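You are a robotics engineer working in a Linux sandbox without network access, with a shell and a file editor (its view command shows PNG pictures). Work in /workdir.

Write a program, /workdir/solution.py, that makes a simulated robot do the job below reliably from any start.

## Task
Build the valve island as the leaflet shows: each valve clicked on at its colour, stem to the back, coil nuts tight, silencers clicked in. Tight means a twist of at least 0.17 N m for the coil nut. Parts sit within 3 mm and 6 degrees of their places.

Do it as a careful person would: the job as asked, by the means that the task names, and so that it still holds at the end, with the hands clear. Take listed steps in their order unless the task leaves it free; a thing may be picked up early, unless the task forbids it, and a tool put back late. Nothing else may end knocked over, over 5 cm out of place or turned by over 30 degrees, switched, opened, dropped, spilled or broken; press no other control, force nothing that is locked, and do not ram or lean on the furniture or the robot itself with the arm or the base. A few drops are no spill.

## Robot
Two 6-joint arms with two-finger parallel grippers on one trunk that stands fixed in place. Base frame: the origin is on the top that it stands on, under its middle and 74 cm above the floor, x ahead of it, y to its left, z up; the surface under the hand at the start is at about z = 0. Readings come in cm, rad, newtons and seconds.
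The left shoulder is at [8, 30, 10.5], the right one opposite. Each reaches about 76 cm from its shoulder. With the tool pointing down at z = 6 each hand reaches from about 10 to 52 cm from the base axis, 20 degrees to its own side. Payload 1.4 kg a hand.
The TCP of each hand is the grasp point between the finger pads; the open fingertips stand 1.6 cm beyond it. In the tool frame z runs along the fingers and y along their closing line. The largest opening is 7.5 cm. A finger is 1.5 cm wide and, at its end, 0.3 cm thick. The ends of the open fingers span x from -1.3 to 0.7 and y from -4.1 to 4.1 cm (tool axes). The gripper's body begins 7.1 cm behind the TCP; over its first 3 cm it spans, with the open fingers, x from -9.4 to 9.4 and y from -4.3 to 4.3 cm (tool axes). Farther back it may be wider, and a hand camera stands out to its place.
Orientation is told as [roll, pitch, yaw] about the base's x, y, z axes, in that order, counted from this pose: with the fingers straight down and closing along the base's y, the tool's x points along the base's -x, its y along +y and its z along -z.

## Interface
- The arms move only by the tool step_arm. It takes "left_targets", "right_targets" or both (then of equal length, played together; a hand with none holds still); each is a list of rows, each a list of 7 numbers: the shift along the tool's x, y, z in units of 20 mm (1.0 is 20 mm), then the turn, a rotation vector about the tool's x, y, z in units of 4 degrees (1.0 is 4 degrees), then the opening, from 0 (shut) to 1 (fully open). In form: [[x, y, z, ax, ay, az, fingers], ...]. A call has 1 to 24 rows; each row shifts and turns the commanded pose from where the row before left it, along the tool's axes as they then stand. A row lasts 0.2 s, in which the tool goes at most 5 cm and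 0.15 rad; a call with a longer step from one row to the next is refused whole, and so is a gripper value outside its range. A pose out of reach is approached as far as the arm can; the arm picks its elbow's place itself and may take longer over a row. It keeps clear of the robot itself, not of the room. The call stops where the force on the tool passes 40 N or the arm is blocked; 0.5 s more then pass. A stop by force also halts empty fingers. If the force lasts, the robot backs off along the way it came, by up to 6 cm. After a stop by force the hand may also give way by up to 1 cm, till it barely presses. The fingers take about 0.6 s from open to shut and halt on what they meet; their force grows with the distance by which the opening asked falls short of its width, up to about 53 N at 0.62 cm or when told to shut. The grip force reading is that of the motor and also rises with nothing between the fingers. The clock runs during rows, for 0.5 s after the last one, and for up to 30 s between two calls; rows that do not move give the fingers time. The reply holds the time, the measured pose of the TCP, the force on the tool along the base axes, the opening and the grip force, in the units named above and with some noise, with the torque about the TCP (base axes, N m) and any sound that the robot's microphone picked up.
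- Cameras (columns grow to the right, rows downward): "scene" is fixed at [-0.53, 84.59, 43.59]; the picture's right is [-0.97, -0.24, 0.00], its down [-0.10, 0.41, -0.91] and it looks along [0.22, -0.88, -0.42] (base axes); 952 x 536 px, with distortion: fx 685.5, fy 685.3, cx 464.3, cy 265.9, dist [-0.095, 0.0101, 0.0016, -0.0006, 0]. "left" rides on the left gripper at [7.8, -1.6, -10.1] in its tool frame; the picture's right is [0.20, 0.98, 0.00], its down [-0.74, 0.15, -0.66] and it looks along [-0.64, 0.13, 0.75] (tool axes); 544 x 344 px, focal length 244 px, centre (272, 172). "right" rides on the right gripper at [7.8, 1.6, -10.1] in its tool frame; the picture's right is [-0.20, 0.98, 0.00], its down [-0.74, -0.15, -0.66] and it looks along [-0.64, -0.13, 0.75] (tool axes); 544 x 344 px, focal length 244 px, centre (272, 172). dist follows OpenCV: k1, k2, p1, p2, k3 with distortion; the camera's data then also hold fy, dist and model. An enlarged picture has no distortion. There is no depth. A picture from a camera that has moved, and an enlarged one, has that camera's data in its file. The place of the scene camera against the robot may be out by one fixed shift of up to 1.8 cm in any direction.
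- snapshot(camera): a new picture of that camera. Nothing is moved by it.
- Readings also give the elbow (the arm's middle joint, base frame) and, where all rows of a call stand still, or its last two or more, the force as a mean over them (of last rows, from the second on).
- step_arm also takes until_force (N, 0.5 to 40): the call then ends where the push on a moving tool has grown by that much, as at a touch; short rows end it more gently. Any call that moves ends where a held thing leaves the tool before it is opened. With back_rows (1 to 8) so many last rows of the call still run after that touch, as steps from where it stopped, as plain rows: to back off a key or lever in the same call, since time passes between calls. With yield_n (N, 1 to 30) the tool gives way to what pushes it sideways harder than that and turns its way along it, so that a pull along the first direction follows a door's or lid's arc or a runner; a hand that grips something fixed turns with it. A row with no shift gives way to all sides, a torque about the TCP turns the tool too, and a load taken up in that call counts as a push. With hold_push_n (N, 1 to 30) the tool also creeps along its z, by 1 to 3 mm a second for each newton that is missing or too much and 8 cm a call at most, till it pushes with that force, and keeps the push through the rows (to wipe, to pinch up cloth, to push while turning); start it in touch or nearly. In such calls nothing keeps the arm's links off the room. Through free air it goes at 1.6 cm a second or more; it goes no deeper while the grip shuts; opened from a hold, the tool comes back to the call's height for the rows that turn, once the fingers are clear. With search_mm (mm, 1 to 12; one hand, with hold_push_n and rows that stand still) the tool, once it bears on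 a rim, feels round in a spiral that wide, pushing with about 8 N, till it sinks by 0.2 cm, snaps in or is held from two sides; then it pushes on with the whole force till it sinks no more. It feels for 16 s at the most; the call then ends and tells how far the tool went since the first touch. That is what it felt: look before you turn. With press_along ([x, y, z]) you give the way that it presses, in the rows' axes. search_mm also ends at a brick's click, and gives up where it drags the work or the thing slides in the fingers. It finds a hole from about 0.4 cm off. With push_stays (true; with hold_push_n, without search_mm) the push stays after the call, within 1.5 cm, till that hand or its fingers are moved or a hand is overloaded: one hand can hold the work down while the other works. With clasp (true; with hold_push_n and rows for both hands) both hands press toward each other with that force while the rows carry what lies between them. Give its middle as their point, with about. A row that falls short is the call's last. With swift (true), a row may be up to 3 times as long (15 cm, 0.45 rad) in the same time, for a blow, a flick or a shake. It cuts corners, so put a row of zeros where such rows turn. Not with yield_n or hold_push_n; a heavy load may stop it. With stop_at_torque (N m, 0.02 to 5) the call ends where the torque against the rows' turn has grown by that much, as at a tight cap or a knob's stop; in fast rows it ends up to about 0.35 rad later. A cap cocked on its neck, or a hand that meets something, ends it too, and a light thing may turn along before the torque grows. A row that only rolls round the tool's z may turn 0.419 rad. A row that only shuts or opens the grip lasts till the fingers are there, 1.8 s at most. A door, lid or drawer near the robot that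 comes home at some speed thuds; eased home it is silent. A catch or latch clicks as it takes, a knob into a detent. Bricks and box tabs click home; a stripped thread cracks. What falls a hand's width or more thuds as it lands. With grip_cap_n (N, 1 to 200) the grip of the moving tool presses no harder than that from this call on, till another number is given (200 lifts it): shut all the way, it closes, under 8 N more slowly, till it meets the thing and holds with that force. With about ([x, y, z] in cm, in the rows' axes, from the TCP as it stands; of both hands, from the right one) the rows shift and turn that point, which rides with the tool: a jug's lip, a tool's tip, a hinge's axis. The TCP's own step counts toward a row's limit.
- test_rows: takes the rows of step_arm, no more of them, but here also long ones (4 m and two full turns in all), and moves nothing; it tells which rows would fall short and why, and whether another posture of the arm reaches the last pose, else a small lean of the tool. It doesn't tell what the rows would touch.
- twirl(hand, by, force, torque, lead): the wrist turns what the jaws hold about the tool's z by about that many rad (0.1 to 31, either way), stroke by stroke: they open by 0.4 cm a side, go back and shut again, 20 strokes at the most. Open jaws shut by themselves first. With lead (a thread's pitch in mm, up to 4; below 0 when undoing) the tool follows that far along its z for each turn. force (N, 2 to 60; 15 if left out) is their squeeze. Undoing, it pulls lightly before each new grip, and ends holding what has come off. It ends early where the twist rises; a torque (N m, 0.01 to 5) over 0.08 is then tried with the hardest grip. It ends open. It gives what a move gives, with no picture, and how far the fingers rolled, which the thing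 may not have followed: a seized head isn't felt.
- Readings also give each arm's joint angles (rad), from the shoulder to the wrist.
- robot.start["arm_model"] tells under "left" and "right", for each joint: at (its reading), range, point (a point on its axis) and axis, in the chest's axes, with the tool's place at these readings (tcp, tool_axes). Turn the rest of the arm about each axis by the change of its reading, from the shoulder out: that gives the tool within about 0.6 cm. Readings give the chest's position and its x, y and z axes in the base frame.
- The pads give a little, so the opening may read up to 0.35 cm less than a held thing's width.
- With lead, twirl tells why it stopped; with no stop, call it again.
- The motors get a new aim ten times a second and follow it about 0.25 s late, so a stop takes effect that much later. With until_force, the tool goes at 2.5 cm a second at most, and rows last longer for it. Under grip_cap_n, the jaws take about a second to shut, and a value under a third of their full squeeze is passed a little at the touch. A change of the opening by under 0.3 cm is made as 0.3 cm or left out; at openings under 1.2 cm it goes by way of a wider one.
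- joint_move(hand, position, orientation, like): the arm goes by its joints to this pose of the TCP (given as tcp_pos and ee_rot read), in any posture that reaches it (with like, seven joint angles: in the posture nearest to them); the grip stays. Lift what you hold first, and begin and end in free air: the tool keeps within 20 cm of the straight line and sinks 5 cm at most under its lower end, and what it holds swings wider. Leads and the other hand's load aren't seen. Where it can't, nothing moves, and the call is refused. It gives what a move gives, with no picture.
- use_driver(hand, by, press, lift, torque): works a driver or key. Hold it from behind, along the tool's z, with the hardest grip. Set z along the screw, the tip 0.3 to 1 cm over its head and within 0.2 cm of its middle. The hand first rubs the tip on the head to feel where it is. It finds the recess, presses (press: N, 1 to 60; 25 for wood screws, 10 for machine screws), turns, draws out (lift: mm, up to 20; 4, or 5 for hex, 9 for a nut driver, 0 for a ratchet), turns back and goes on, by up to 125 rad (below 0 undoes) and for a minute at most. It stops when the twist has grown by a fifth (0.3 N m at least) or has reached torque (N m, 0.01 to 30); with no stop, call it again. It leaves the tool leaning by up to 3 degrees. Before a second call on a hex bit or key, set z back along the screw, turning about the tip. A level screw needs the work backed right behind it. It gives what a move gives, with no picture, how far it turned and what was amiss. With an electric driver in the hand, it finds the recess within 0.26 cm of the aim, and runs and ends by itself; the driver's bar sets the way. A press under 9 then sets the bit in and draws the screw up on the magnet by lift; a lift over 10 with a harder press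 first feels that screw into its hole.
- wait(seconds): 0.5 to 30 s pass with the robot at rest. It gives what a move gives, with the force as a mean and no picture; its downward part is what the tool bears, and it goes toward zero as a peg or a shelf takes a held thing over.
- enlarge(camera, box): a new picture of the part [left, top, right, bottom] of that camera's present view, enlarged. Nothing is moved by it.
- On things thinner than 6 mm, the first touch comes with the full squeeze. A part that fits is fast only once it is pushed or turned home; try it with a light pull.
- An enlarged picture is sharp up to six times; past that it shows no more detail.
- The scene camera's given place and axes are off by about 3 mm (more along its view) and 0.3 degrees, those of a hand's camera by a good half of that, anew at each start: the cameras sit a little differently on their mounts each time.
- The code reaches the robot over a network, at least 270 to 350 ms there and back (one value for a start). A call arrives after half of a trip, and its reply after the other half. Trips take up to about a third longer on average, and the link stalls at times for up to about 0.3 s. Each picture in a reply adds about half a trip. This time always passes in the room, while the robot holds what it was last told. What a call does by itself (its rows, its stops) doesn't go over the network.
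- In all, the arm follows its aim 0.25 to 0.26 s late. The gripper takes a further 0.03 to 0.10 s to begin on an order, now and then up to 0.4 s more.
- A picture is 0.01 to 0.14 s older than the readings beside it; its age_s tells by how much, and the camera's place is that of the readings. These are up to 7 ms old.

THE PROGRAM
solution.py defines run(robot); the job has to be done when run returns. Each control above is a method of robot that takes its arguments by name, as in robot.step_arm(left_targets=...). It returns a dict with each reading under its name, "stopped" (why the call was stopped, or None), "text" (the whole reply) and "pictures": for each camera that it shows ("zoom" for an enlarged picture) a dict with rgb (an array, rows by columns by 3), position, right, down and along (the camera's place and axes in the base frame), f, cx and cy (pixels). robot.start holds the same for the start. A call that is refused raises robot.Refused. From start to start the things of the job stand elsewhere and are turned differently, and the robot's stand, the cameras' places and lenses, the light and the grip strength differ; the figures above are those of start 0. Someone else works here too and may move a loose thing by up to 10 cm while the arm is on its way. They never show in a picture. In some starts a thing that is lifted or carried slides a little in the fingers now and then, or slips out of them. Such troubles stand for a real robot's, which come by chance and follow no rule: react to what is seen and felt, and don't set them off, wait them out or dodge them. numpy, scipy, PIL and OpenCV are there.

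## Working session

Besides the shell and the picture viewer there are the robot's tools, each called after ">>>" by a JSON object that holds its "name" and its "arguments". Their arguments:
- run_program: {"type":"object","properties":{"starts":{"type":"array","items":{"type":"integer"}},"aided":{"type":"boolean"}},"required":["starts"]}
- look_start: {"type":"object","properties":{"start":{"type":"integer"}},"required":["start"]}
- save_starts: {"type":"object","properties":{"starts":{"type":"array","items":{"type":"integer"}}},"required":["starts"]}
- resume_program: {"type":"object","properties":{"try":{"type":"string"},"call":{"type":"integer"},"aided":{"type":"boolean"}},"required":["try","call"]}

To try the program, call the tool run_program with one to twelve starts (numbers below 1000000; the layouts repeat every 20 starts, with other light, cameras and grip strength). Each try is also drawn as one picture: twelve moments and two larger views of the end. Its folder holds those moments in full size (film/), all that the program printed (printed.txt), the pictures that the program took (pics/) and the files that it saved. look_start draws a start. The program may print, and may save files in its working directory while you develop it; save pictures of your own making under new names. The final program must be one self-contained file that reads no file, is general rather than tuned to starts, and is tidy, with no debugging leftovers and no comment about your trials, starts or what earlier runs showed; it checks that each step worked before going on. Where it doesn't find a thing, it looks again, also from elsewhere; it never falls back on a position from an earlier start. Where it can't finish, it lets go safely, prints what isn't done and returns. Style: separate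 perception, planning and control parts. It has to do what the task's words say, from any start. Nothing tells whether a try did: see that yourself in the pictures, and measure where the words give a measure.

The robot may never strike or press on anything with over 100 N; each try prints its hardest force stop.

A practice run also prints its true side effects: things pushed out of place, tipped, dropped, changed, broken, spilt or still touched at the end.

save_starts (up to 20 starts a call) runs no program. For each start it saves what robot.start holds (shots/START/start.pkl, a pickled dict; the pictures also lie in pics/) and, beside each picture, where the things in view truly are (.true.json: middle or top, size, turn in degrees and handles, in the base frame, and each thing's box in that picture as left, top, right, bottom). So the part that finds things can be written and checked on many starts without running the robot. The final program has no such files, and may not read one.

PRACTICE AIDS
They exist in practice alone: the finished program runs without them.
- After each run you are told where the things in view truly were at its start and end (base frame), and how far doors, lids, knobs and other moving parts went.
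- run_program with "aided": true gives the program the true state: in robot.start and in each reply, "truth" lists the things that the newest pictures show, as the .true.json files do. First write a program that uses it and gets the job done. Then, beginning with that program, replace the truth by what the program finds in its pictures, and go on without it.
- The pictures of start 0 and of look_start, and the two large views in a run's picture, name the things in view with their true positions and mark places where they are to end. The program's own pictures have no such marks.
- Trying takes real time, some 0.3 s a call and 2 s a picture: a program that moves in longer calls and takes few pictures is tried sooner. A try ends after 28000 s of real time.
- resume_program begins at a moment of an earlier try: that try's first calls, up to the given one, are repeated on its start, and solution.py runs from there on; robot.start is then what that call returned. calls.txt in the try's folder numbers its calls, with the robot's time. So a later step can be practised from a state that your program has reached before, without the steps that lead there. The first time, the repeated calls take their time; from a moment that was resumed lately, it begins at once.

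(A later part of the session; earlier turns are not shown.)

```bash
cd /workdir; ls; ls src dev runs; wc -l src/*.py dev/*.py; cat src/a_geometry.py
```

```text
dev
layouts.txt
pics
runs
shots
solution.py
src
start0
v
dev:
base.py
c1.py
g1.py
k1.pkl
k1.py
k2.py
k3.py
lib.py
m1.py
m2.py
mont.py
reach.py
s1.py

runs:
002_start1
003_start0
004_start0
005_start4
005_start6
006_start24
006_start4
007_start0
008_start4
009_start4

src:
a_geometry.py
b_models.py
c_vision.py
  264 src/a_geometry.py
   55 src/b_models.py
  231 src/c_vision.py
   85 dev/base.py
   10 dev/c1.py
   16 dev/g1.py
   18 dev/k1.py
   26 dev/k2.py
   24 dev/k3.py
   24 dev/lib.py
   21 dev/m1.py
   21 dev/m2.py
   12 dev/mont.py
   24 dev/reach.py
   32 dev/s1.py
  863 total
"""Builds the valve island: gaskets, valves, coils, coil nuts and silencers, in the leaflet's order.

The file has these parts: geometry, models of the things, perception, the arms' kinematics,
planning, control and the job itself. Lengths are in cm, angles in rad; a pose is a 4 x 4 matrix.
"""
import itertools
import math

import cv2
import numpy as np
from scipy.spatial import ConvexHull

# ======================================================================================
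# Geometry
# ======================================================================================

X, Y, Z = np.eye(3)
DEG = math.pi / 180


def unit(v):
    return v / (np.linalg.norm(v) + 1e-12)


def wrap(angle):
    return (angle + math.pi) % (2 * math.pi) - math.pi


def rotation(vector):
    return cv2.Rodrigues(np.array(vector, float))[0]


def rotvec(R):
    axis = np.array([R[2, 1] - R[1, 2], R[0, 2] - R[2, 0], R[1, 0] - R[0, 1]]) / 2
    sine, cosine = np.linalg.norm(axis), (R[0, 0] + R[1, 1] + R[2, 2] - 1) / 2
    if cosine < -0.999:
        return cv2.Rodrigues(np.ascontiguousarray(R))[0].ravel()
    return axis * (math.atan2(sine, cosine) / sine if sine > 1e-9 else 1.0)


def aligning(a, b):
    """The least rotation that takes direction a to direction b."""
    axis = np.cross(a, b)
    return rotation(unit(axis) * math.atan2(np.linalg.norm(axis), a @ b))


def angle_between(a, b):
    return math.atan2(np.linalg.norm(np.cross(a, b)), a @ b)


def frame(p=(0, 0, 0), R=None):
    T = np.eye(4)
    T[:3, 3] = p
    if R is not None:
        T[:3, :3] = R
    return T


def turned(vector):
    return frame(R=rotation(vector))


def shifted(T, shift):
    return frame(T[:3, 3] + shift, T[:3, :3])


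def inverse(T):
    return frame(-T[:3, :3].T @ T[:3, 3], T[:3, :3].T)


def moved(T, points):
    return np.asarray(points) @ T[:3, :3].T + T[:3, 3]


def from_step(step):
    """A pose from three shifts and a rotation vector."""
    return frame(step[:3], rotation(step[3:]))


def to_step(T):
    return np.r_[T[:3, 3], rotvec(T[:3, :3])]


def between(A, B, share):
    turn = rotvec(A[:3, :3].T @ B[:3, :3])
    return frame(A[:3, 3] + share * (B[:3, 3] - A[:3, 3]), A[:3, :3] @ rotation(share * turn))


def separation(A, B):
    """Distance and angle between two poses."""
    step = to_step(inverse(A) @ B)
    return np.linalg.norm(step[:3]), np.linalg.norm(step[3:])


def skew(v):
    return np.array([[0, -v[2], v[1]], [v[2], 0, -v[0]], [-v[1], v[0], 0]])


def adjoint(T):
    """Carries a small step from the frame T to its parent frame."""
    R = T[:3, :3]
    return np.block([[R, skew(T[:3, 3]) @ R], [np.zeros((3, 3)), R]])


def spread(shift, turn):
    """A covariance of small steps from its standard deviations."""
    return np.diag(np.r_[np.broadcast_to(shift, 3), np.broadcast_to(turn, 3)] ** 2.0)


class Solid:
    """A convex solid: what lies behind all its planes and, with a radius, within it of its axis."""

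    def __init__(self, material, planes, corners, lines=(), axis=None, rims=(), weight=1.0):
        self.material, self.weight = material, weight
        self.planes = np.array(planes, float)
        self.corners = np.array(corners, float)
        self.lines, self.axis, self.rims = lines, axis, rims
        self.middle = (self.corners.min(0) + self.corners.max(0)) / 2
        self.reach = np.linalg.norm(self.corners - self.middle, axis=1).max()
        self.side_material = material

    def hit(self, origin, rays):
        """Depth and face at which the rays enter; the depth is infinite for a miss."""
        slope = rays @ self.planes[:, :3].T
        slope[np.abs(slope) < 1e-9] = 1e-9
        depth = (self.planes[:, 3] - self.planes[:, :3] @ origin) / slope
        enter = np.where(slope < 0, depth, -np.inf)
        near, face = enter.max(1), enter.argmax(1)
        far = np.where(slope > 0, depth, np.inf).min(1)
        if self.axis is not None:
            foot, along, radius = self.axis
            offset = origin - foot
            offset = offset - (offset @ along) * along
            across = rays - np.outer(rays @ along, along)
            a, b = (across ** 2).sum(1) + 1e-12, across @ offset
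            root = b * b - a * (offset @ offset - radius ** 2)
            half = np.sqrt(np.maximum(root, 0))
            side = np.where(root > 0, (-b - half) / a, np.inf)
            face = np.where(side > near, len(self.planes), face)
            near, far = np.maximum(near, side), np.minimum(far, (-b + half) / a)
        return np.where((near < far) & (near > 0), near, np.inf), face

    def distance(self, points):
        """Distance of points from the solid, below zero inside it."""
        beyond = points @ self.planes[:, :3].T - self.planes[:, 3]
        if self.axis is not None:
            foot, along, radius = self.axis
            offset = points - foot
            beyond = np.c_[beyond, np.linalg.norm(offset - np.outer(offset @ along, along), axis=1) - radius]
        if beyond.shape[1] not in (3, 6):
            return beyond.max(1)
        return np.linalg.norm(np.maximum(beyond, 0), axis=1) + np.minimum(beyond.max(1), 0)

    def outline(self, eye, spacing):
        """Points on the edges that an eye may see, with their tangents."""
        points, tangents, lines = [np.zeros((0, 3))], [np.zeros((0, 3))], list(self.lines)
        if self.axis is not None:
            foot, along, radius = self.axis
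            toward = eye - foot - ((eye - foot) @ along) * along
            u = unit(toward)
            v = np.cross(along, u)
            count = max(12, int(2 * math.pi * radius / spacing))
            angle = (np.arange(count)[:, None] + 0.5) * 2 * math.pi / count
            for height in self.rims:
                points.append(foot + height * along + radius * (np.cos(angle) * u + np.sin(angle) * v))
                tangents.append(np.cos(angle) * v - np.sin(angle) * u)
            length = self.planes[0, 3] + self.planes[1, 3]
            cosine = radius / (np.linalg.norm(toward) + 1e-9)
            if length > 0.2 and cosine < 1:
                for sign in (1, -1):
                    side = foot + radius * (cosine * u + sign * math.sqrt(1 - cosine ** 2) * v)
                    lines.append((side, side + length * along))
        for a, b in lines:
            count = max(1, int(np.linalg.norm(b - a) / spacing))
            points.append(a + (np.arange(count)[:, None] + 0.5) / count * (b - a))
            tangents.append(np.tile(unit(b - a), (count, 1)))
        return np.vstack(points), np.vstack(tangents)

    def skin(self, spacing):
        """Points spread over the solid's surface."""
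        hull = ConvexHull(self.corners, qhull_options="QJ")
        points = []
        for a, b, c in self.corners[hull.simplices]:
            n = int(max(np.linalg.norm(b - a), np.linalg.norm(c - a), np.linalg.norm(c - b)) / spacing * 2) + 1
            points += [a + (b - a) * i / n + (c - a) * j / n for i in range(n + 1) for j in range(n + 1 - i)]
        points = np.vstack([self.corners, points])
        first = np.unique(np.round(points / spacing), axis=0, return_index=True)[1]
        return points[np.union1d(first, np.arange(len(self.corners)))]


def box(material, x, y, z, bevel=0.0, weight=1.0, side=None):
    """A box from its extents; a bevel draws its edges in."""
    low, high = np.array([x, y, z], float).T
    planes = [np.r_[s * a, s * (high if s > 0 else low) @ a] for a in (Z, X, Y) for s in (1, -1)]
    corners = np.array(list(itertools.product(x, y, z)), float)
    inner = corners - 0.4 * bevel * np.sign(corners - (low + high) / 2)
    lines = [(inner[i], inner[j]) for i, j in itertools.combinations(range(8), 2)
             if (i ^ j) in (1, 2, 4) and np.linalg.norm(inner[i] - inner[j]) > 0.05]
    flat = int(np.argmin(high - low))
    if (high - low)[flat] < 0.05:
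        lines = [(a, b) for a, b in lines if a[flat] > (low + high)[flat] / 2]
    solid = Solid(material, planes, corners, lines, weight=weight)
    solid.side_material = side or material
    return solid


def cylinder(material, foot, radius, length, along=Z, rims=(0, 1), weight=1.0, side=None):
    foot, along = np.array(foot, float), np.array(along, float)
    u = unit(np.cross(along, (0.3, 0.5, 0.8)))
    ring = [radius * (math.cos(a) * u + math.sin(a) * np.cross(along, u)) for a in np.arange(16) * math.pi / 8]
    planes = [np.r_[along, along @ foot + length], np.r_[-along, -along @ foot]]
    corners = np.vstack([foot + ring, foot + length * along + ring])
    solid = Solid(material, planes, corners, axis=(foot, along, radius),
                  rims=[length * r for r in rims], weight=weight)
    solid.side_material = side or material
    return solid


def disc(material, middle, radius, along=Z, weight=1.0):
    """A round mark or the mouth of a hole on a face."""
    return cylinder(material, middle, radius, 0.004, along, rims=(1,), weight=weight)


def polytope(material, corners, lines=()):
    corners = np.array(corners, float)
    planes = np.unique(np.round(ConvexHull(corners).equations, 5), axis=0) * (1, 1, 1, -1)
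    return Solid(material, planes, corners, [(corners[i], corners[j]) for i, j in lines])


class Shape:
    """A rigid thing made of solids; marks show in pictures but take up no room."""

    def __init__(self, solids, marks=()):
        self.solids, self.visible = list(solids), list(solids) + list(marks)
        self.corners = np.vstack([s.corners for s in self.solids])
        self.middle = (self.corners.min(0) + self.corners.max(0)) / 2
        self.reach = np.linalg.norm(self.corners - self.middle, axis=1).max()
        self._skin = None

    @property
    def skin(self):
        if self._skin is None:
            self._skin = np.vstack([s.skin(0.6) for s in self.solids])
        return self._skin

    def distance(self, points):
        return np.min([s.distance(points) for s in self.solids], axis=0)


def cast(bodies, origin, rays):
    """What unit rays meet first among (shape, pose) bodies: depth, body, solid and face numbers."""
    depth = np.full(len(rays), np.inf)
    what = np.full((len(rays), 3), -1)
    for b, (shape, pose) in enumerate(bodies):
        start, local = moved(inverse(pose), origin), rays @ pose[:3, :3]
        for s, solid in enumerate(shape.visible):
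            offset = solid.middle - start
            close = np.flatnonzero(offset @ offset - (local @ offset) ** 2 < solid.reach ** 2)
            if len(close):
                found, face = solid.hit(start, local[close])
                nearer = found < depth[close]
                index = close[nearer]
                depth[index], what[index, 0], what[index, 1], what[index, 2] = found[nearer], b, s, face[nearer]
    return depth, what
```

```bash
cd /workdir; cat src/b_models.py src/c_vision.py
```

```text
# ======================================================================================
# Models of the things. Each has its origin at the middle of its foot, z up and x to the back.
# ======================================================================================

COLOURS = ("red", "yellow", "blue")
STATIONS = (5.8, 0.0, -5.8)
PORTS = (10.8, -10.8)
DECK = 2.5
PIN_PITCH, PIN_HEIGHT = 2.1, 1.2
GASKET_HEIGHT = 0.4
VALVE_HEIGHT, STEM_X, STEM_TOP = 2.9, 1.0, 6.7
COIL_HEIGHT, NUT_HEIGHT = 2.8, 1.3
SPIGOT, SILENCER_HEIGHT = 1.4, 5.0
RACK_TOP, HOLDER_TOP = 1.4, 1.8


def manifold_shape(colours):
    solids = [box("deck", (-3.6, 3.6), (-12.4, 12.4), (0, DECK), side="mirror"),
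              box("deck", (-1.6, 1.6), (-14.4, 14.4), (0, 0.4), weight=0, side="mirror"),
              cylinder("any", (-3.6, PORTS[0], 1.5), 0.8, 2.0, -X, weight=0)]
    marks = [disc("any", (0, y, DECK), 0.68) for y in PORTS]
    for y, colour in zip(STATIONS, colours):
        solids += [cylinder("steel", (x, y, DECK), 0.25, PIN_HEIGHT, weight=0) for x in (-PIN_PITCH, PIN_PITCH)]
        marks += [disc("black", (x, y, DECK), 0.3) for x in (-1, 0, 1)]
        marks += [box(colour, (-3.61, -3.0), (y - 1.5, y + 1.5), (1.1, DECK + 0.01))]
    return Shape(solids, marks)


TABLE = Shape([box("mat", (-30, 90), (-120, 120), (-5, 0), weight=0)])

FINGER_TIP = 1.6


def finger_shape(sign):
    """A finger in the tool's frame, with its pad at y = 0."""
    tip = [(x, sign * y, z) for x, y, z in (
        (0.6, 0, 1.6), (0.6, 0.25, 1.6), (-0.7, 0, 1.6), (-0.7, 0.25, 1.6),
        (0.65, 0, -0.7), (0.65, 0.75, -0.7), (-2.7, 0, -0.7), (-2.7, 0.75, -0.7))]
    blade = tip[4:] + [(x, sign * y, z) for x, y, z in (
        (0.7, 0.3, -6.0), (0.7, 2.3, -6.0), (-5.6, 0.3, -4.0), (-5.6, 1.7, -4.0), (-6, 0.3, -6.0), (-6, 2.3, -6.0))]
    root = [(x, sign * y, z) for y in (0.3, 2.3) for x, z in (
        (0.7, -6.0), (0.7, -7.2), (-5.6, -4.0), (-9.4, -5.6), (-9.4, -7.2))]
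    return Shape([polytope("finger", corners) for corners in (tip, blade, root)])


FINGERS = {sign: finger_shape(sign) for sign in (1, -1)}
PALM = Shape([box("finger", (-9.4, 0.8), (-4.3, 4.3), (-9.4, -6.4)),
              box("finger", (-9.3, -7.0), (-2.0, 2.0), (-11.4, -9.4)),
              cylinder("finger", (-4.4, 0, -21), 3.0, 11.6)])


def hand_bodies(tool, width):
    return [(PALM, tool)] + [(FINGERS[s], tool @ frame(Y * s * width / 2)) for s in (1, -1)]


# ======================================================================================
# Perception: pictures, colours, and fitting a model to a picture
# ======================================================================================

MAT_TINT = np.exp([-0.30, 0.0, -0.12])


def ramp(value, zero, one):
    return np.clip((value - zero) / (one - zero), 0, 1)


class Colours:
    """How well colours, scaled so that the mat has brightness 1, agree with each material."""

    HUES = {"red": (1, 12), "orange": (34, 5), "brass": (48, 14), "yellow": (47, 8),
            "blue": (214, 16), "mat": (153, 18)}

    def __init__(self, rgb):
        hsv = cv2.cvtColor(np.ascontiguousarray(rgb, np.float32), cv2.COLOR_RGB2HSV)
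        self.hue, self.value = hsv[..., 0], hsv[..., 2]
        self.chroma = hsv[..., 1] * self.value / (self.value + 0.06)

    def like(self, material):
        if material in self.HUES:
            hue, width = self.HUES[material]
            off = np.abs((self.hue - hue + 180) % 360 - 180)
            vivid = ramp(self.chroma, 0.08, 0.18) if material == "mat" else ramp(self.chroma, 0.1, 0.4)
            return ramp(off, 2 * width, width) * vivid
        if material in ("black", "finger"):
            return ramp(self.value, 1.1, 0.55) * ramp(self.chroma * self.value, 0.2, 0.09)
        if material in ("deck", "white"):
            return ramp(self.value, 0.45, 0.8) * ramp(self.chroma, 0.22, 0.12)
        return np.ones_like(self.value)


class View:
    """A picture with its lens; the camera's pose is kept apart from it."""

    def __init__(self, picture, balance=None):
        self.f, self.centre = picture["f"], np.array([picture["cx"], picture["cy"]])
        rgb = picture["rgb"].astype(np.float32)
        self.size = np.array(rgb.shape[1::-1])
        self.balance = self._mat_colour(rgb, balance)
        self.rgb = rgb / self.balance

    @staticmethod
    def _mat_colour(rgb, fallback):
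        pixels = rgb[::4, ::4].reshape(-1, 3)
        log = np.log(pixels + 1)
        a, b = log[:, 0] - log[:, 1], log[:, 1] - log[:, 2]
        mat = pixels[(a < -0.18) & (a > -0.5) & (b > -0.03) & (b < 0.25) & (pixels[:, 1] > 40)]
        if len(mat) < 0.04 * len(pixels):
            return np.full(3, 115, np.float32) if fallback is None else fallback
        tint = np.median(mat / mat[:, 1:2], axis=0) / MAT_TINT
        return (tint * np.percentile(mat[:, 1], 65)).astype(np.float32)

    def project(self, points):
        return self.centre + self.f * points[..., :2] / np.maximum(points[..., 2:], 1e-3)

    def rays(self, pixels):
        rays = np.c_[(np.atleast_2d(pixels) - self.centre) / self.f, np.ones(len(np.atleast_2d(pixels)))]
        return rays / np.linalg.norm(rays, axis=1, keepdims=True)

    def inside(self, pixels, margin=0):
        return ((pixels > margin) & (pixels < self.size - margin)).all(-1)

    def sample(self, pixels, image=None):
        grid = (pixels - 0.5).astype(np.float32)
        return cv2.remap(self.rgb if image is None else image, grid[..., 0], grid[..., 1],
                         cv2.INTER_LINEAR, borderMode=cv2.BORDER_REPLICATE)


class Edges:
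    """A model's edges in one view, and how well the picture supports them at each sideways offset."""

    SIDE = 2

    def __init__(self, view, camera, shape, pose, scene, search, count):
        self.view, self.camera = view, camera
        self._choose(shape, pose, [(shape, pose)] + list(scene), count)
        if len(self.points):
            self._measure(int(np.clip(search, 3, 40)))

    def _choose(self, shape, pose, bodies, count):
        view, local = self.view, inverse(self.camera) @ pose
        eye = inverse(local)[:3, 3]
        spacing = 5 * np.linalg.norm(eye - shape.middle) / view.f
        parts = [(*s.outline(eye, spacing), s.weight) for s in shape.visible if s.weight]
        points, tangents = np.vstack([p[0] for p in parts]), np.vstack([p[1] for p in parts])
        weights = np.concatenate([np.full(len(p[0]), p[2]) for p in parts])
        seen = moved(local, points)
        pixels = view.project(seen)
        along = view.project(seen + 0.01 * tangents @ local[:3, :3].T) - pixels
        normals = along[:, ::-1] * (1, -1) / (np.linalg.norm(along, axis=1, keepdims=True) + 1e-9)
        keep = np.flatnonzero(view.inside(pixels, 4) & (seen[:, 2] > 2))
        if len(keep) > 3 * count:
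            keep = keep[np.linspace(0, len(keep) - 1, 3 * count).astype(int)]
        points, weights, seen, pixels, normals = (a[keep] for a in (points, weights, seen, pixels, normals))
        distance = np.linalg.norm(seen, axis=1)
        gap = np.maximum(1.5, 0.06 * view.f / distance)[:, None] * normals
        probes = np.vstack([pixels + k * gap for k in (-1, 1, -2.5, 2.5)])
        depth, what = cast(bodies, self.camera[:3, 3], view.rays(probes) @ self.camera[:3, :3].T)
        depth, what = depth.reshape(4, -1) - distance, what.reshape(4, -1, 3)
        own = what[..., 0] == 0
        hidden = np.where(own, depth < -0.7, depth < -0.25)
        touching = own[:2] & (np.abs(depth[:2]) < 0.7)
        good = touching.any(0) & ~hidden[:2].any(0) & ~(hidden[2:] & ~own[2:]).any(0) & (what[0] != what[1]).any(1)
        good = np.flatnonzero(good)
        sides = np.array([[self._material(bodies, what[k, i]) for k in (0, 1)] for i in good], str).reshape(-1, 2)
        faint = np.isin(sides, ("mirror", "mat")).all(1)
        keep, sides = good[~faint], sides[~faint]
        self.points, self.pixels, self.normals, self.sides = points[keep], pixels[keep], normals[keep], sides
        self.weights = weights[keep] * np.where(sides[:, 0] == sides[:, 1], 0.5, 1.0)

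    @staticmethod
    def _material(bodies, what):
        if what[0] < 0:
            return "any"
        solid = bodies[what[0]][0].visible[what[1]]
        return solid.material if what[2] == 0 else solid.side_material

    def _measure(self, search):
        self.search, k = search, self.SIDE
        offsets = np.arange(-search - k, search + k + 1)
        line = self.pixels[:, None] + offsets[:, None] * self.normals[:, None]
        along = self.normals[:, None, ::-1] * (1, -1)
        rgb = np.mean([self.view.sample(line + t * along) for t in (-1.5, 0, 1.5)], axis=0)
        step = rgb[:, k + 1:1 - k] - rgb[:, k - 1:-1 - k]
        grey = step.mean(2, keepdims=True)
        change = np.sqrt(grey[..., 0] ** 2 + 2 * ((step - grey) ** 2).sum(2))
        contrast = change / (rgb[:, k:-k].mean(2) + 0.4)
        colours = Colours(rgb)
        first, second = np.ones((2, *rgb.shape[:2]), np.float32)
        for material in np.unique(self.sides):
            like = colours.like(material)
            for side, store in enumerate((first, second)):
                rows = self.sides[:, side] == material
                store[rows] = like[rows]
        right_way = (0.1 + 0.9 * first[:, :-2 * k]) * (0.1 + 0.9 * second[:, 2 * k:])
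        wrong_way = (0.1 + 0.9 * first[:, 2 * k:]) * (0.1 + 0.9 * second[:, :-2 * k])
        agreement = np.sqrt(right_way) * np.minimum(1, right_way / wrong_way)
        before, here, after = change[:, :-2], change[:, 1:-1], change[:, 2:]
        peak = np.pad((here >= before) & (here > after), ((0, 0), (1, 1)))
        fraction = np.pad(0.5 * (after - before) / (2 * here - before - after + 1e-9), ((0, 0), (1, 1)))
        self.offsets = np.arange(-search, search + 1) + np.where(peak, fraction, 0)
        self.scores = peak * agreement * contrast ** 2 / (contrast ** 2 + 0.07 ** 2) * self.view.inside(line[:, k:-k], 2)

    def linearised(self, pose):
        """Each edge point's sideways offset at a pose, and its change with a small step of the pose."""
        local = inverse(self.camera) @ pose
        seen = moved(local, self.points)
        slope = np.c_[self.normals, -(self.normals * seen[:, :2]).sum(1) / seen[:, 2]] * self.view.f / seen[:, 2:]
        slope = slope @ local[:3, :3]
        return ((self.view.project(seen) - self.pixels) * self.normals).sum(1), np.c_[slope, np.cross(self.points, slope)]

    def support(self, offsets, blur):
        """Summed support of rows of offsets."""
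        smooth = cv2.GaussianBlur(self.scores.astype(np.float32), (2 * int(3 * blur) + 1, 1), blur,
                                  borderType=cv2.BORDER_CONSTANT)
        smooth = np.pad(np.minimum(smooth * blur * 2.5, 1), ((0, 0), (1, 1))) * self.weights[:, None]
        index = np.clip(np.rint(offsets).astype(np.int32) + self.search + 1, 0, 2 * self.search + 2)
        return smooth[np.arange(len(smooth)), index].sum(-1)

    def nearest(self, offsets, blur):
        """The best picture edge near each offset: the way to it and its worth."""
        miss = self.offsets - offsets[:, None]
        worth = self.scores * np.exp(-0.5 * (miss / blur) ** 2)
        rows, best = np.arange(len(worth)), worth.argmax(1)
        return miss[rows, best], worth[rows, best]


class Fit:
    """A fitted pose, the covariance of a small step from it, and the share of its edges that were found."""

    def __init__(self, pose, covariance, quality=0.0, count=0, edges=None):
        self.pose, self.covariance, self.quality, self.count, self.edges = pose, covariance, quality, count, edges


def best_step(edges, pose, covariance, random):
    """Searches the likely steps from a pose for the one that the picture supports best."""
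    offsets, slope = edges.linearised(pose)
    information = np.linalg.inv(covariance)
    reach = np.sqrt(np.mean(np.sum(slope @ covariance * slope, axis=1)))
    steps = random.multivariate_normal(np.zeros(6), covariance, 1200, method="cholesky")
    steps[0] = 0
    blur = max(1.0, reach / 3)
    while True:
        worth = edges.support(offsets + steps @ slope.T, blur) - 0.004 * edges.weights.sum() * np.sum(
            steps @ information * steps, axis=1)
        elite = steps[np.argsort(-worth)[:12]]
        if blur <= 1.0:
            return elite[0]
        local = np.linalg.inv(information + slope.T @ slope / (len(slope) * 0.4 * blur ** 2))
        steps = np.repeat(elite, 40, axis=0) + random.multivariate_normal(np.zeros(6), local, 480, method="cholesky")
        steps[::40] = elite
        blur = max(1.0, blur / 1.5)


def fit_model(view, camera, shape, expected, covariance, scene, start=None, count=300):
    """Fits a shape's pose to a view, given where it is expected and the other bodies in the scene."""
    random = np.random.default_rng(0)
    information = np.linalg.inv(covariance)
    pose, open_range = expected if start is None else start, covariance
    result = Fit(expected, covariance)
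    for attempt in range(3):
        local = inverse(camera) @ pose
        pixel = np.linalg.norm(moved(local, shape.middle)) / view.f
        reach = math.sqrt(open_range.diagonal()[:3].max() + open_range.diagonal()[3:].max() * shape.reach ** 2) / pixel
        edges = Edges(view, camera, shape, pose, scene, 2.2 * reach + 3, count)
        if len(edges.points) < 12:
            return result
        before = pose
        if attempt < 2:
            pose = pose @ from_step(best_step(edges, pose, open_range, random))
        for blur in (2.0, 1.5, 1.2, 1.0, 1.0):
            offsets, slope = edges.linearised(pose)
            miss, worth = edges.nearest(offsets, blur)
            weight = worth * edges.weights / (0.6 ** 2 + (0.015 / pixel) ** 2) / max(1, len(miss) / 40)
            normal = information + slope.T @ (slope * weight[:, None])
            pull = slope.T @ (weight * miss) + information @ to_step(inverse(pose) @ expected)
            pose = pose @ from_step(np.linalg.solve(normal, pull))
        offsets, slope = edges.linearised(pose)
        worth = edges.nearest(offsets, max(1.2, 0.04 / pixel))[1]
        result = Fit(pose, np.linalg.inv(normal), worth @ edges.weights / edges.weights.sum(), len(worth), edges)
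        change = np.abs(offsets - edges.linearised(before)[0]).mean()
        if change < 1.0:
            break
        open_range = np.linalg.inv(information + slope.T @ slope / (len(slope) * (0.3 * change + 1) ** 2))
    return result
```

```bash
cd /workdir; cat dev/base.py dev/lib.py dev/k1.py dev/k2.py
```

```text
import numpy as np, cv2, pickle, math, time
from scipy.spatial.transform import Rotation as Rot
R0=np.diag([-1.,1,-1])
def rpy2R(r): return Rot.from_euler('xyz',r).as_matrix()@R0
def R2rpy(R): return Rot.from_matrix(R@R0).as_euler('xyz')
def pose(r,h): return np.array(r[h+'_tcp_pos']),rpy2R(r[h+'_ee_rot'])
def rows_to(p0,Ra,p1,Rb,g,step=3.0,astep=0.13,nmin=1):
    rv=Rot.from_matrix(Ra.T@Rb).as_rotvec()
    n=max(nmin,int(np.ceil(max(np.linalg.norm(p1-p0)/step,np.linalg.norm(rv)/astep))))
    rows=[];R=Ra.copy();d=(p1-p0)/n
    for i in range(n):
        rows.append([*map(float,R.T@d/2),*map(float,np.degrees(rv/n)/4),float(g)])
        R=R@Rot.from_rotvec(rv/n).as_matrix()
    return rows
import builtins
_LOG=None
def print(*a):
    global _LOG
    if _LOG is None: _LOG=open('log.txt','w') if 'run' in globals() else False
    builtins.print(*a,file=_LOG or None,flush=True)
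def brief(r,h):
    return f"t={r['time_s']} {h} p={r[h+'_tcp_pos']} rot={r[h+'_ee_rot']} F={r[h+'_ft_force']} T={r[h+'_torque']} w={r[h+'_width']} g={r[h+'_grasp_force']} stop={r['stopped']}"
def rodr(a,t):
    K=np.array([[0,-a[2],a[1]],[a[2],0,-a[0]],[-a[1],a[0],0]])
    return np.eye(3)+math.sin(t)*K+(1-math.cos(t))*K@K
class Kin:
    def __init__(s,m,chest=(0,0,10.5)):
        idx=[0,1,3,4,5,6]
        s.q0=np.array(m['at'])[idx]; s.rng=np.array(m['range'])[idx]
        s.pt=np.array(m['point'])[idx]+chest; s.ax=np.array(m['axis'])[idx]; s.ax/=np.linalg.norm(s.ax,axis=1)[:,None]
        s.p0=np.array(m['tcp'])+chest; U,_,V=np.linalg.svd(np.array(m['tool_axes']).T); s.R0=U@V
    def fk(s,q,full=False):
        R=np.eye(3);t=np.zeros(3);P=[];A=[]
        for i in range(6):
            P.append(R@s.pt[i]+t);A.append(R@s.ax[i])
            Ri=rodr(s.ax[i],q[i]-s.q0[i]); t=t+R@(s.pt[i]-Ri@s.pt[i]); R=R@Ri
        p=R@s.p0+t;Rt=R@s.R0
        if full: return p,Rt,np.array(P),np.array(A)
        return p,Rt
    def ik(s,p,R,q=None,it=40):
        q=(s.q0 if q is None else q).copy()
        for k in range(it):
            pc,Rc,P,A=s.fk(q,True)
            e=np.r_[(p-pc)/20,Rot.from_matrix(R@Rc.T).as_rotvec()]
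            if np.abs(e).max()<1e-4: return q,True
            J=np.r_[np.cross(A,pc-P).T/20,A.T]
            dq=J.T@np.linalg.solve(J@J.T+1e-4*np.eye(6),e)
            q=q+dq*min(1,0.4/np.abs(dq).max())
        return q,False
    def margin(s,q): return np.min(np.minimum(q-s.rng[:,0],s.rng[:,1]-q))
def joints(r,h): return np.array(r[h+'_joint angles'])[[0,1,3,4,5,6]]
def project(pic,P):
    d=np.atleast_2d(P)-pic['position']
    x=d@pic['right'];y=d@pic['down'];z=d@pic['along']
    u=x/z;v=y/z
    if 'dist' in pic:
        k1,k2,p1,p2,k3=pic['dist'];r2=u*u+v*v;s=1+k1*r2+k2*r2*r2+k3*r2**3
        u,v=u*s+2*p1*u*v+p2*(r2+2*u*u),v*s+p1*(r2+2*v*v)+2*p2*u*v
    return np.c_[pic['cx']+pic['f']*u,pic['cy']+pic.get('fy',pic['f'])*v]
class Rig:
    def __init__(s,robot):
        s.robot=robot;s.r=robot.start;s.n=0;s.log=[]
        s.cmd={h:pose(s.r,h) for h in('left','right')}
        s.g={'left':1,'right':1}
    def go(s,h,p,rpy,g=None,step=3.0,**kw):
        if g is not None: s.g[h]=g
        p0,Ra=s.cmd[h]; Rb=rpy2R(rpy) if np.ndim(rpy)==1 else rpy
        rows=rows_to(p0,Ra,np.array(p,float),Rb,s.g[h],step=step)
        for i in range(0,len(rows),24):
            s.r=s.robot.step_arm(**{h+'_targets':rows[i:i+24]},**kw)
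        s.cmd[h]=(np.array(p,float),Rb)
        print('go',np.round(p,2),np.round(R2rpy(Rb),3),brief(s.r,h),[l for l in s.r['text'].split('\n') if 'reach' in l or 'ound' in l or 'stop' in l])
        if s.r['stopped'] or 'out of reach' in s.r['text']: s.cmd[h]=pose(s.r,h)
        return s.r
    def snap(s,c,name,box=None):
        r=s.robot.snapshot(camera=c) if box is None else s.robot.enlarge(camera=c,box=[float(b) for b in box])
        p=r['pictures'][c if box is None else 'zoom']
        pickle.dump({'pic':p,'r':{k:v for k,v in s.r.items() if k not in('pictures',)},'truth':r.get('truth'),'cam':c},open(name+'.pkl','wb'))
        cv2.imwrite(name+'.png',p['rgb'][::-1,::-1,::-1] if c!='scene' else p['rgb'][:,:,::-1])
        return p
    def zoom(s,c,name,pic,P,k):
        u,v=project(pic,P)[0];H,W=pic['rgb'].shape[:2]
        w,hh=W/k/2,H/k/2
        u=min(max(u,w),W-w);v=min(max(v,hh),H-hh)
        return s.snap(c,name,[u-w,v-hh,u+w,v+hh])
import glob,os,pickle,sys,time,json
_src=''.join(open(f).read() for f in sorted(glob.glob('/workdir/src/[a-y]_*.py')))
open('/tmp/core_src.py','w').write(_src)
exec(compile(_src,'/tmp/core_src.py','exec'))
np.set_printoptions(precision=3,suppress=True,linewidth=170)
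def rpose(r,h):
    a=r[h+'_ee_rot'];return frame(r[h+'_tcp_pos'],rotation(Z*a[2])@rotation(Y*a[1])@rotation(X*a[0])@np.diag([-1.,1,-1]))
def rcam(p):
    U,_,V=np.linalg.svd(np.c_[p['right'],p['down'],p['along']]);return frame(p['position'],U@V)
def draw(view,fits,s=1,img=None,flip=True):
    im=np.clip(view.rgb*view.balance,0,255).astype(np.uint8)[:,:,::-1].copy() if img is None else img
    if s!=1 and img is None: im=cv2.resize(im,None,fx=s,fy=s,interpolation=cv2.INTER_CUBIC)
    for f in fits:
        e=f.edges
        if e is None: continue
        px=view.project(moved(inverse(e.camera)@f.pose,e.points));w=e.nearest(e.linearised(f.pose)[0],1.5)[1]
        for p,k in zip(px,w): cv2.circle(im,(int((p[0]*s-.5)*16),int((p[1]*s-.5)*16)),12,(0,255,0) if k>.4 else (255,0,255),-1,cv2.LINE_AA,4)
    return im[::-1,::-1].copy() if flip else im
def sheet(ims,cols,out='/workdir/v/a.png'):
    H=max(i.shape[0] for i in ims);W=max(i.shape[1] for i in ims)
    ims=[cv2.copyMakeBorder(i,0,H-i.shape[0],0,W-i.shape[1],cv2.BORDER_CONSTANT) for i in ims]
    while len(ims)%cols: ims.append(np.zeros_like(ims[0]))
    cv2.imwrite(out,np.vstack([np.hstack(ims[i:i+cols]) for i in range(0,len(ims),cols)]))
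def label(im,t): cv2.putText(im,t,(3,14),0,.5,(0,0,0),3);cv2.putText(im,t,(3,14),0,.5,(255,255,255),1);return im
from lib import *
M=manifold_shape(COLOURS);TM=frame([29.13,-2.16,0],rotation(Z*0.0055))
res=[];ims=[];rng=np.random.default_rng(0)
for run in sys.argv[1:]:
  for f in sorted(glob.glob(f'../runs/{run}/[lr][0-9][0-9].pkl')):
    d=pickle.load(open(f,'rb'));h=d['cam'];v=View(d['pic']);C=rcam(d['pic']);T=rpose(d['r'],h)
    A=adjoint(inverse(TM)@T);cov=A@spread(1,5*DEG)@A.T;cov2=A@spread(.5,2*DEG)@A.T
    F=None
    for k in range(25):
        G=fit_model(v,C,M,TM@from_step(rng.multivariate_normal(np.zeros(6),cov)*(k>0)),cov2,hand_bodies(T,7.5)+[(TABLE,np.eye(4))])
        if F is None or G.quality>F.quality: F=G
        if F.quality>.75:break
    F=fit_model(v,C,M,F.pose,cov2,hand_bodies(T,7.5)+[(TABLE,np.eye(4))])
    Tt=TM@inverse(F.pose)@T
    res.append(dict(run=run,h=h,T=T,Tt=Tt,q=np.array(d['r'][h+'_joint angles'])[[0,1,3,4,5,6]],qual=F.quality,cov=F.covariance,pose=F.pose,C=C,r=d['r']))
    ims.append(label(draw(v,[F]),f[-7:-4]+' %.2f'%F.quality))
print(np.array([r['qual'] for r in res]).round(2))
pickle.dump(res,open('k1.pkl','wb'));sheet(ims[2::10][:6],3)
from lib import *
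from base import Kin
from scipy.optimize import least_squares
res=pickle.load(open('k1.pkl','rb'));d=pickle.load(open('../shots/4/start.pkl','rb'))
for run in sorted({r['run'] for r in res}):
  for h in('left','right'):
    K=Kin(d['arm_model'][h]);S=[r for r in res if r['run']==run and r['h']==h and r['qual']>.7]
    def tau(q):
        p,R,P,A=K.fk(q,True)
        ms=[(1.2,(P[1]+P[2])/2,1),(1.0,(P[2]+P[3])/2,2),(.45,(P[3]+P[4])/2,3),(.4,P[5]-2*R[:,2],4),(.7,p+R@[-4,0,-9],5)]
        return np.array([sum(m*9.81*A[j]@np.cross((c-P[j])/100,-Z) for m,c,l in ms if l>=j) for j in range(6)])
    taus=[tau(r['q']) for r in S]
    def f(x,mode):
        o=[]
        for r,t in zip(S,taus):
            dq=x[:6].copy()
            if mode>=1: dq=dq+x[12:18]*t
            p0,R0=K.fk(r['q']);p,R=K.fk(r['q']+dq)
            P=frame(p,R)@inverse(frame(p0,R0))@r['T']@frame(x[6:9])
            P=frame([x[9],x[10],0],rotation(Z*x[11]))@P
            e=to_step(inverse(P)@r['Tt']);o+=[e[:3],e[3:]*20]
        return np.concatenate(o+[x[:6]*.5,x[6:9]*.3,x[9:11]*.05,x[11:12]*3,x[12:]*.5])
    for mode in(0,1):
        s=least_squares(f,np.zeros(18),args=(mode,));e=s.fun[:len(S)*6].reshape(-1,6)
        print(run,h,len(S),mode,'rms',e[:,:3].std(0),e[:,3:].std(0)/20/DEG,'\n   dq',s.x[:6]/DEG,'tool',s.x[6:9],'world',s.x[9:11],round(s.x[11]/DEG,2),'c',s.x[12:]/DEG if mode else '')
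    print('   mean tau',np.mean(taus,0),np.std(taus,0))
```

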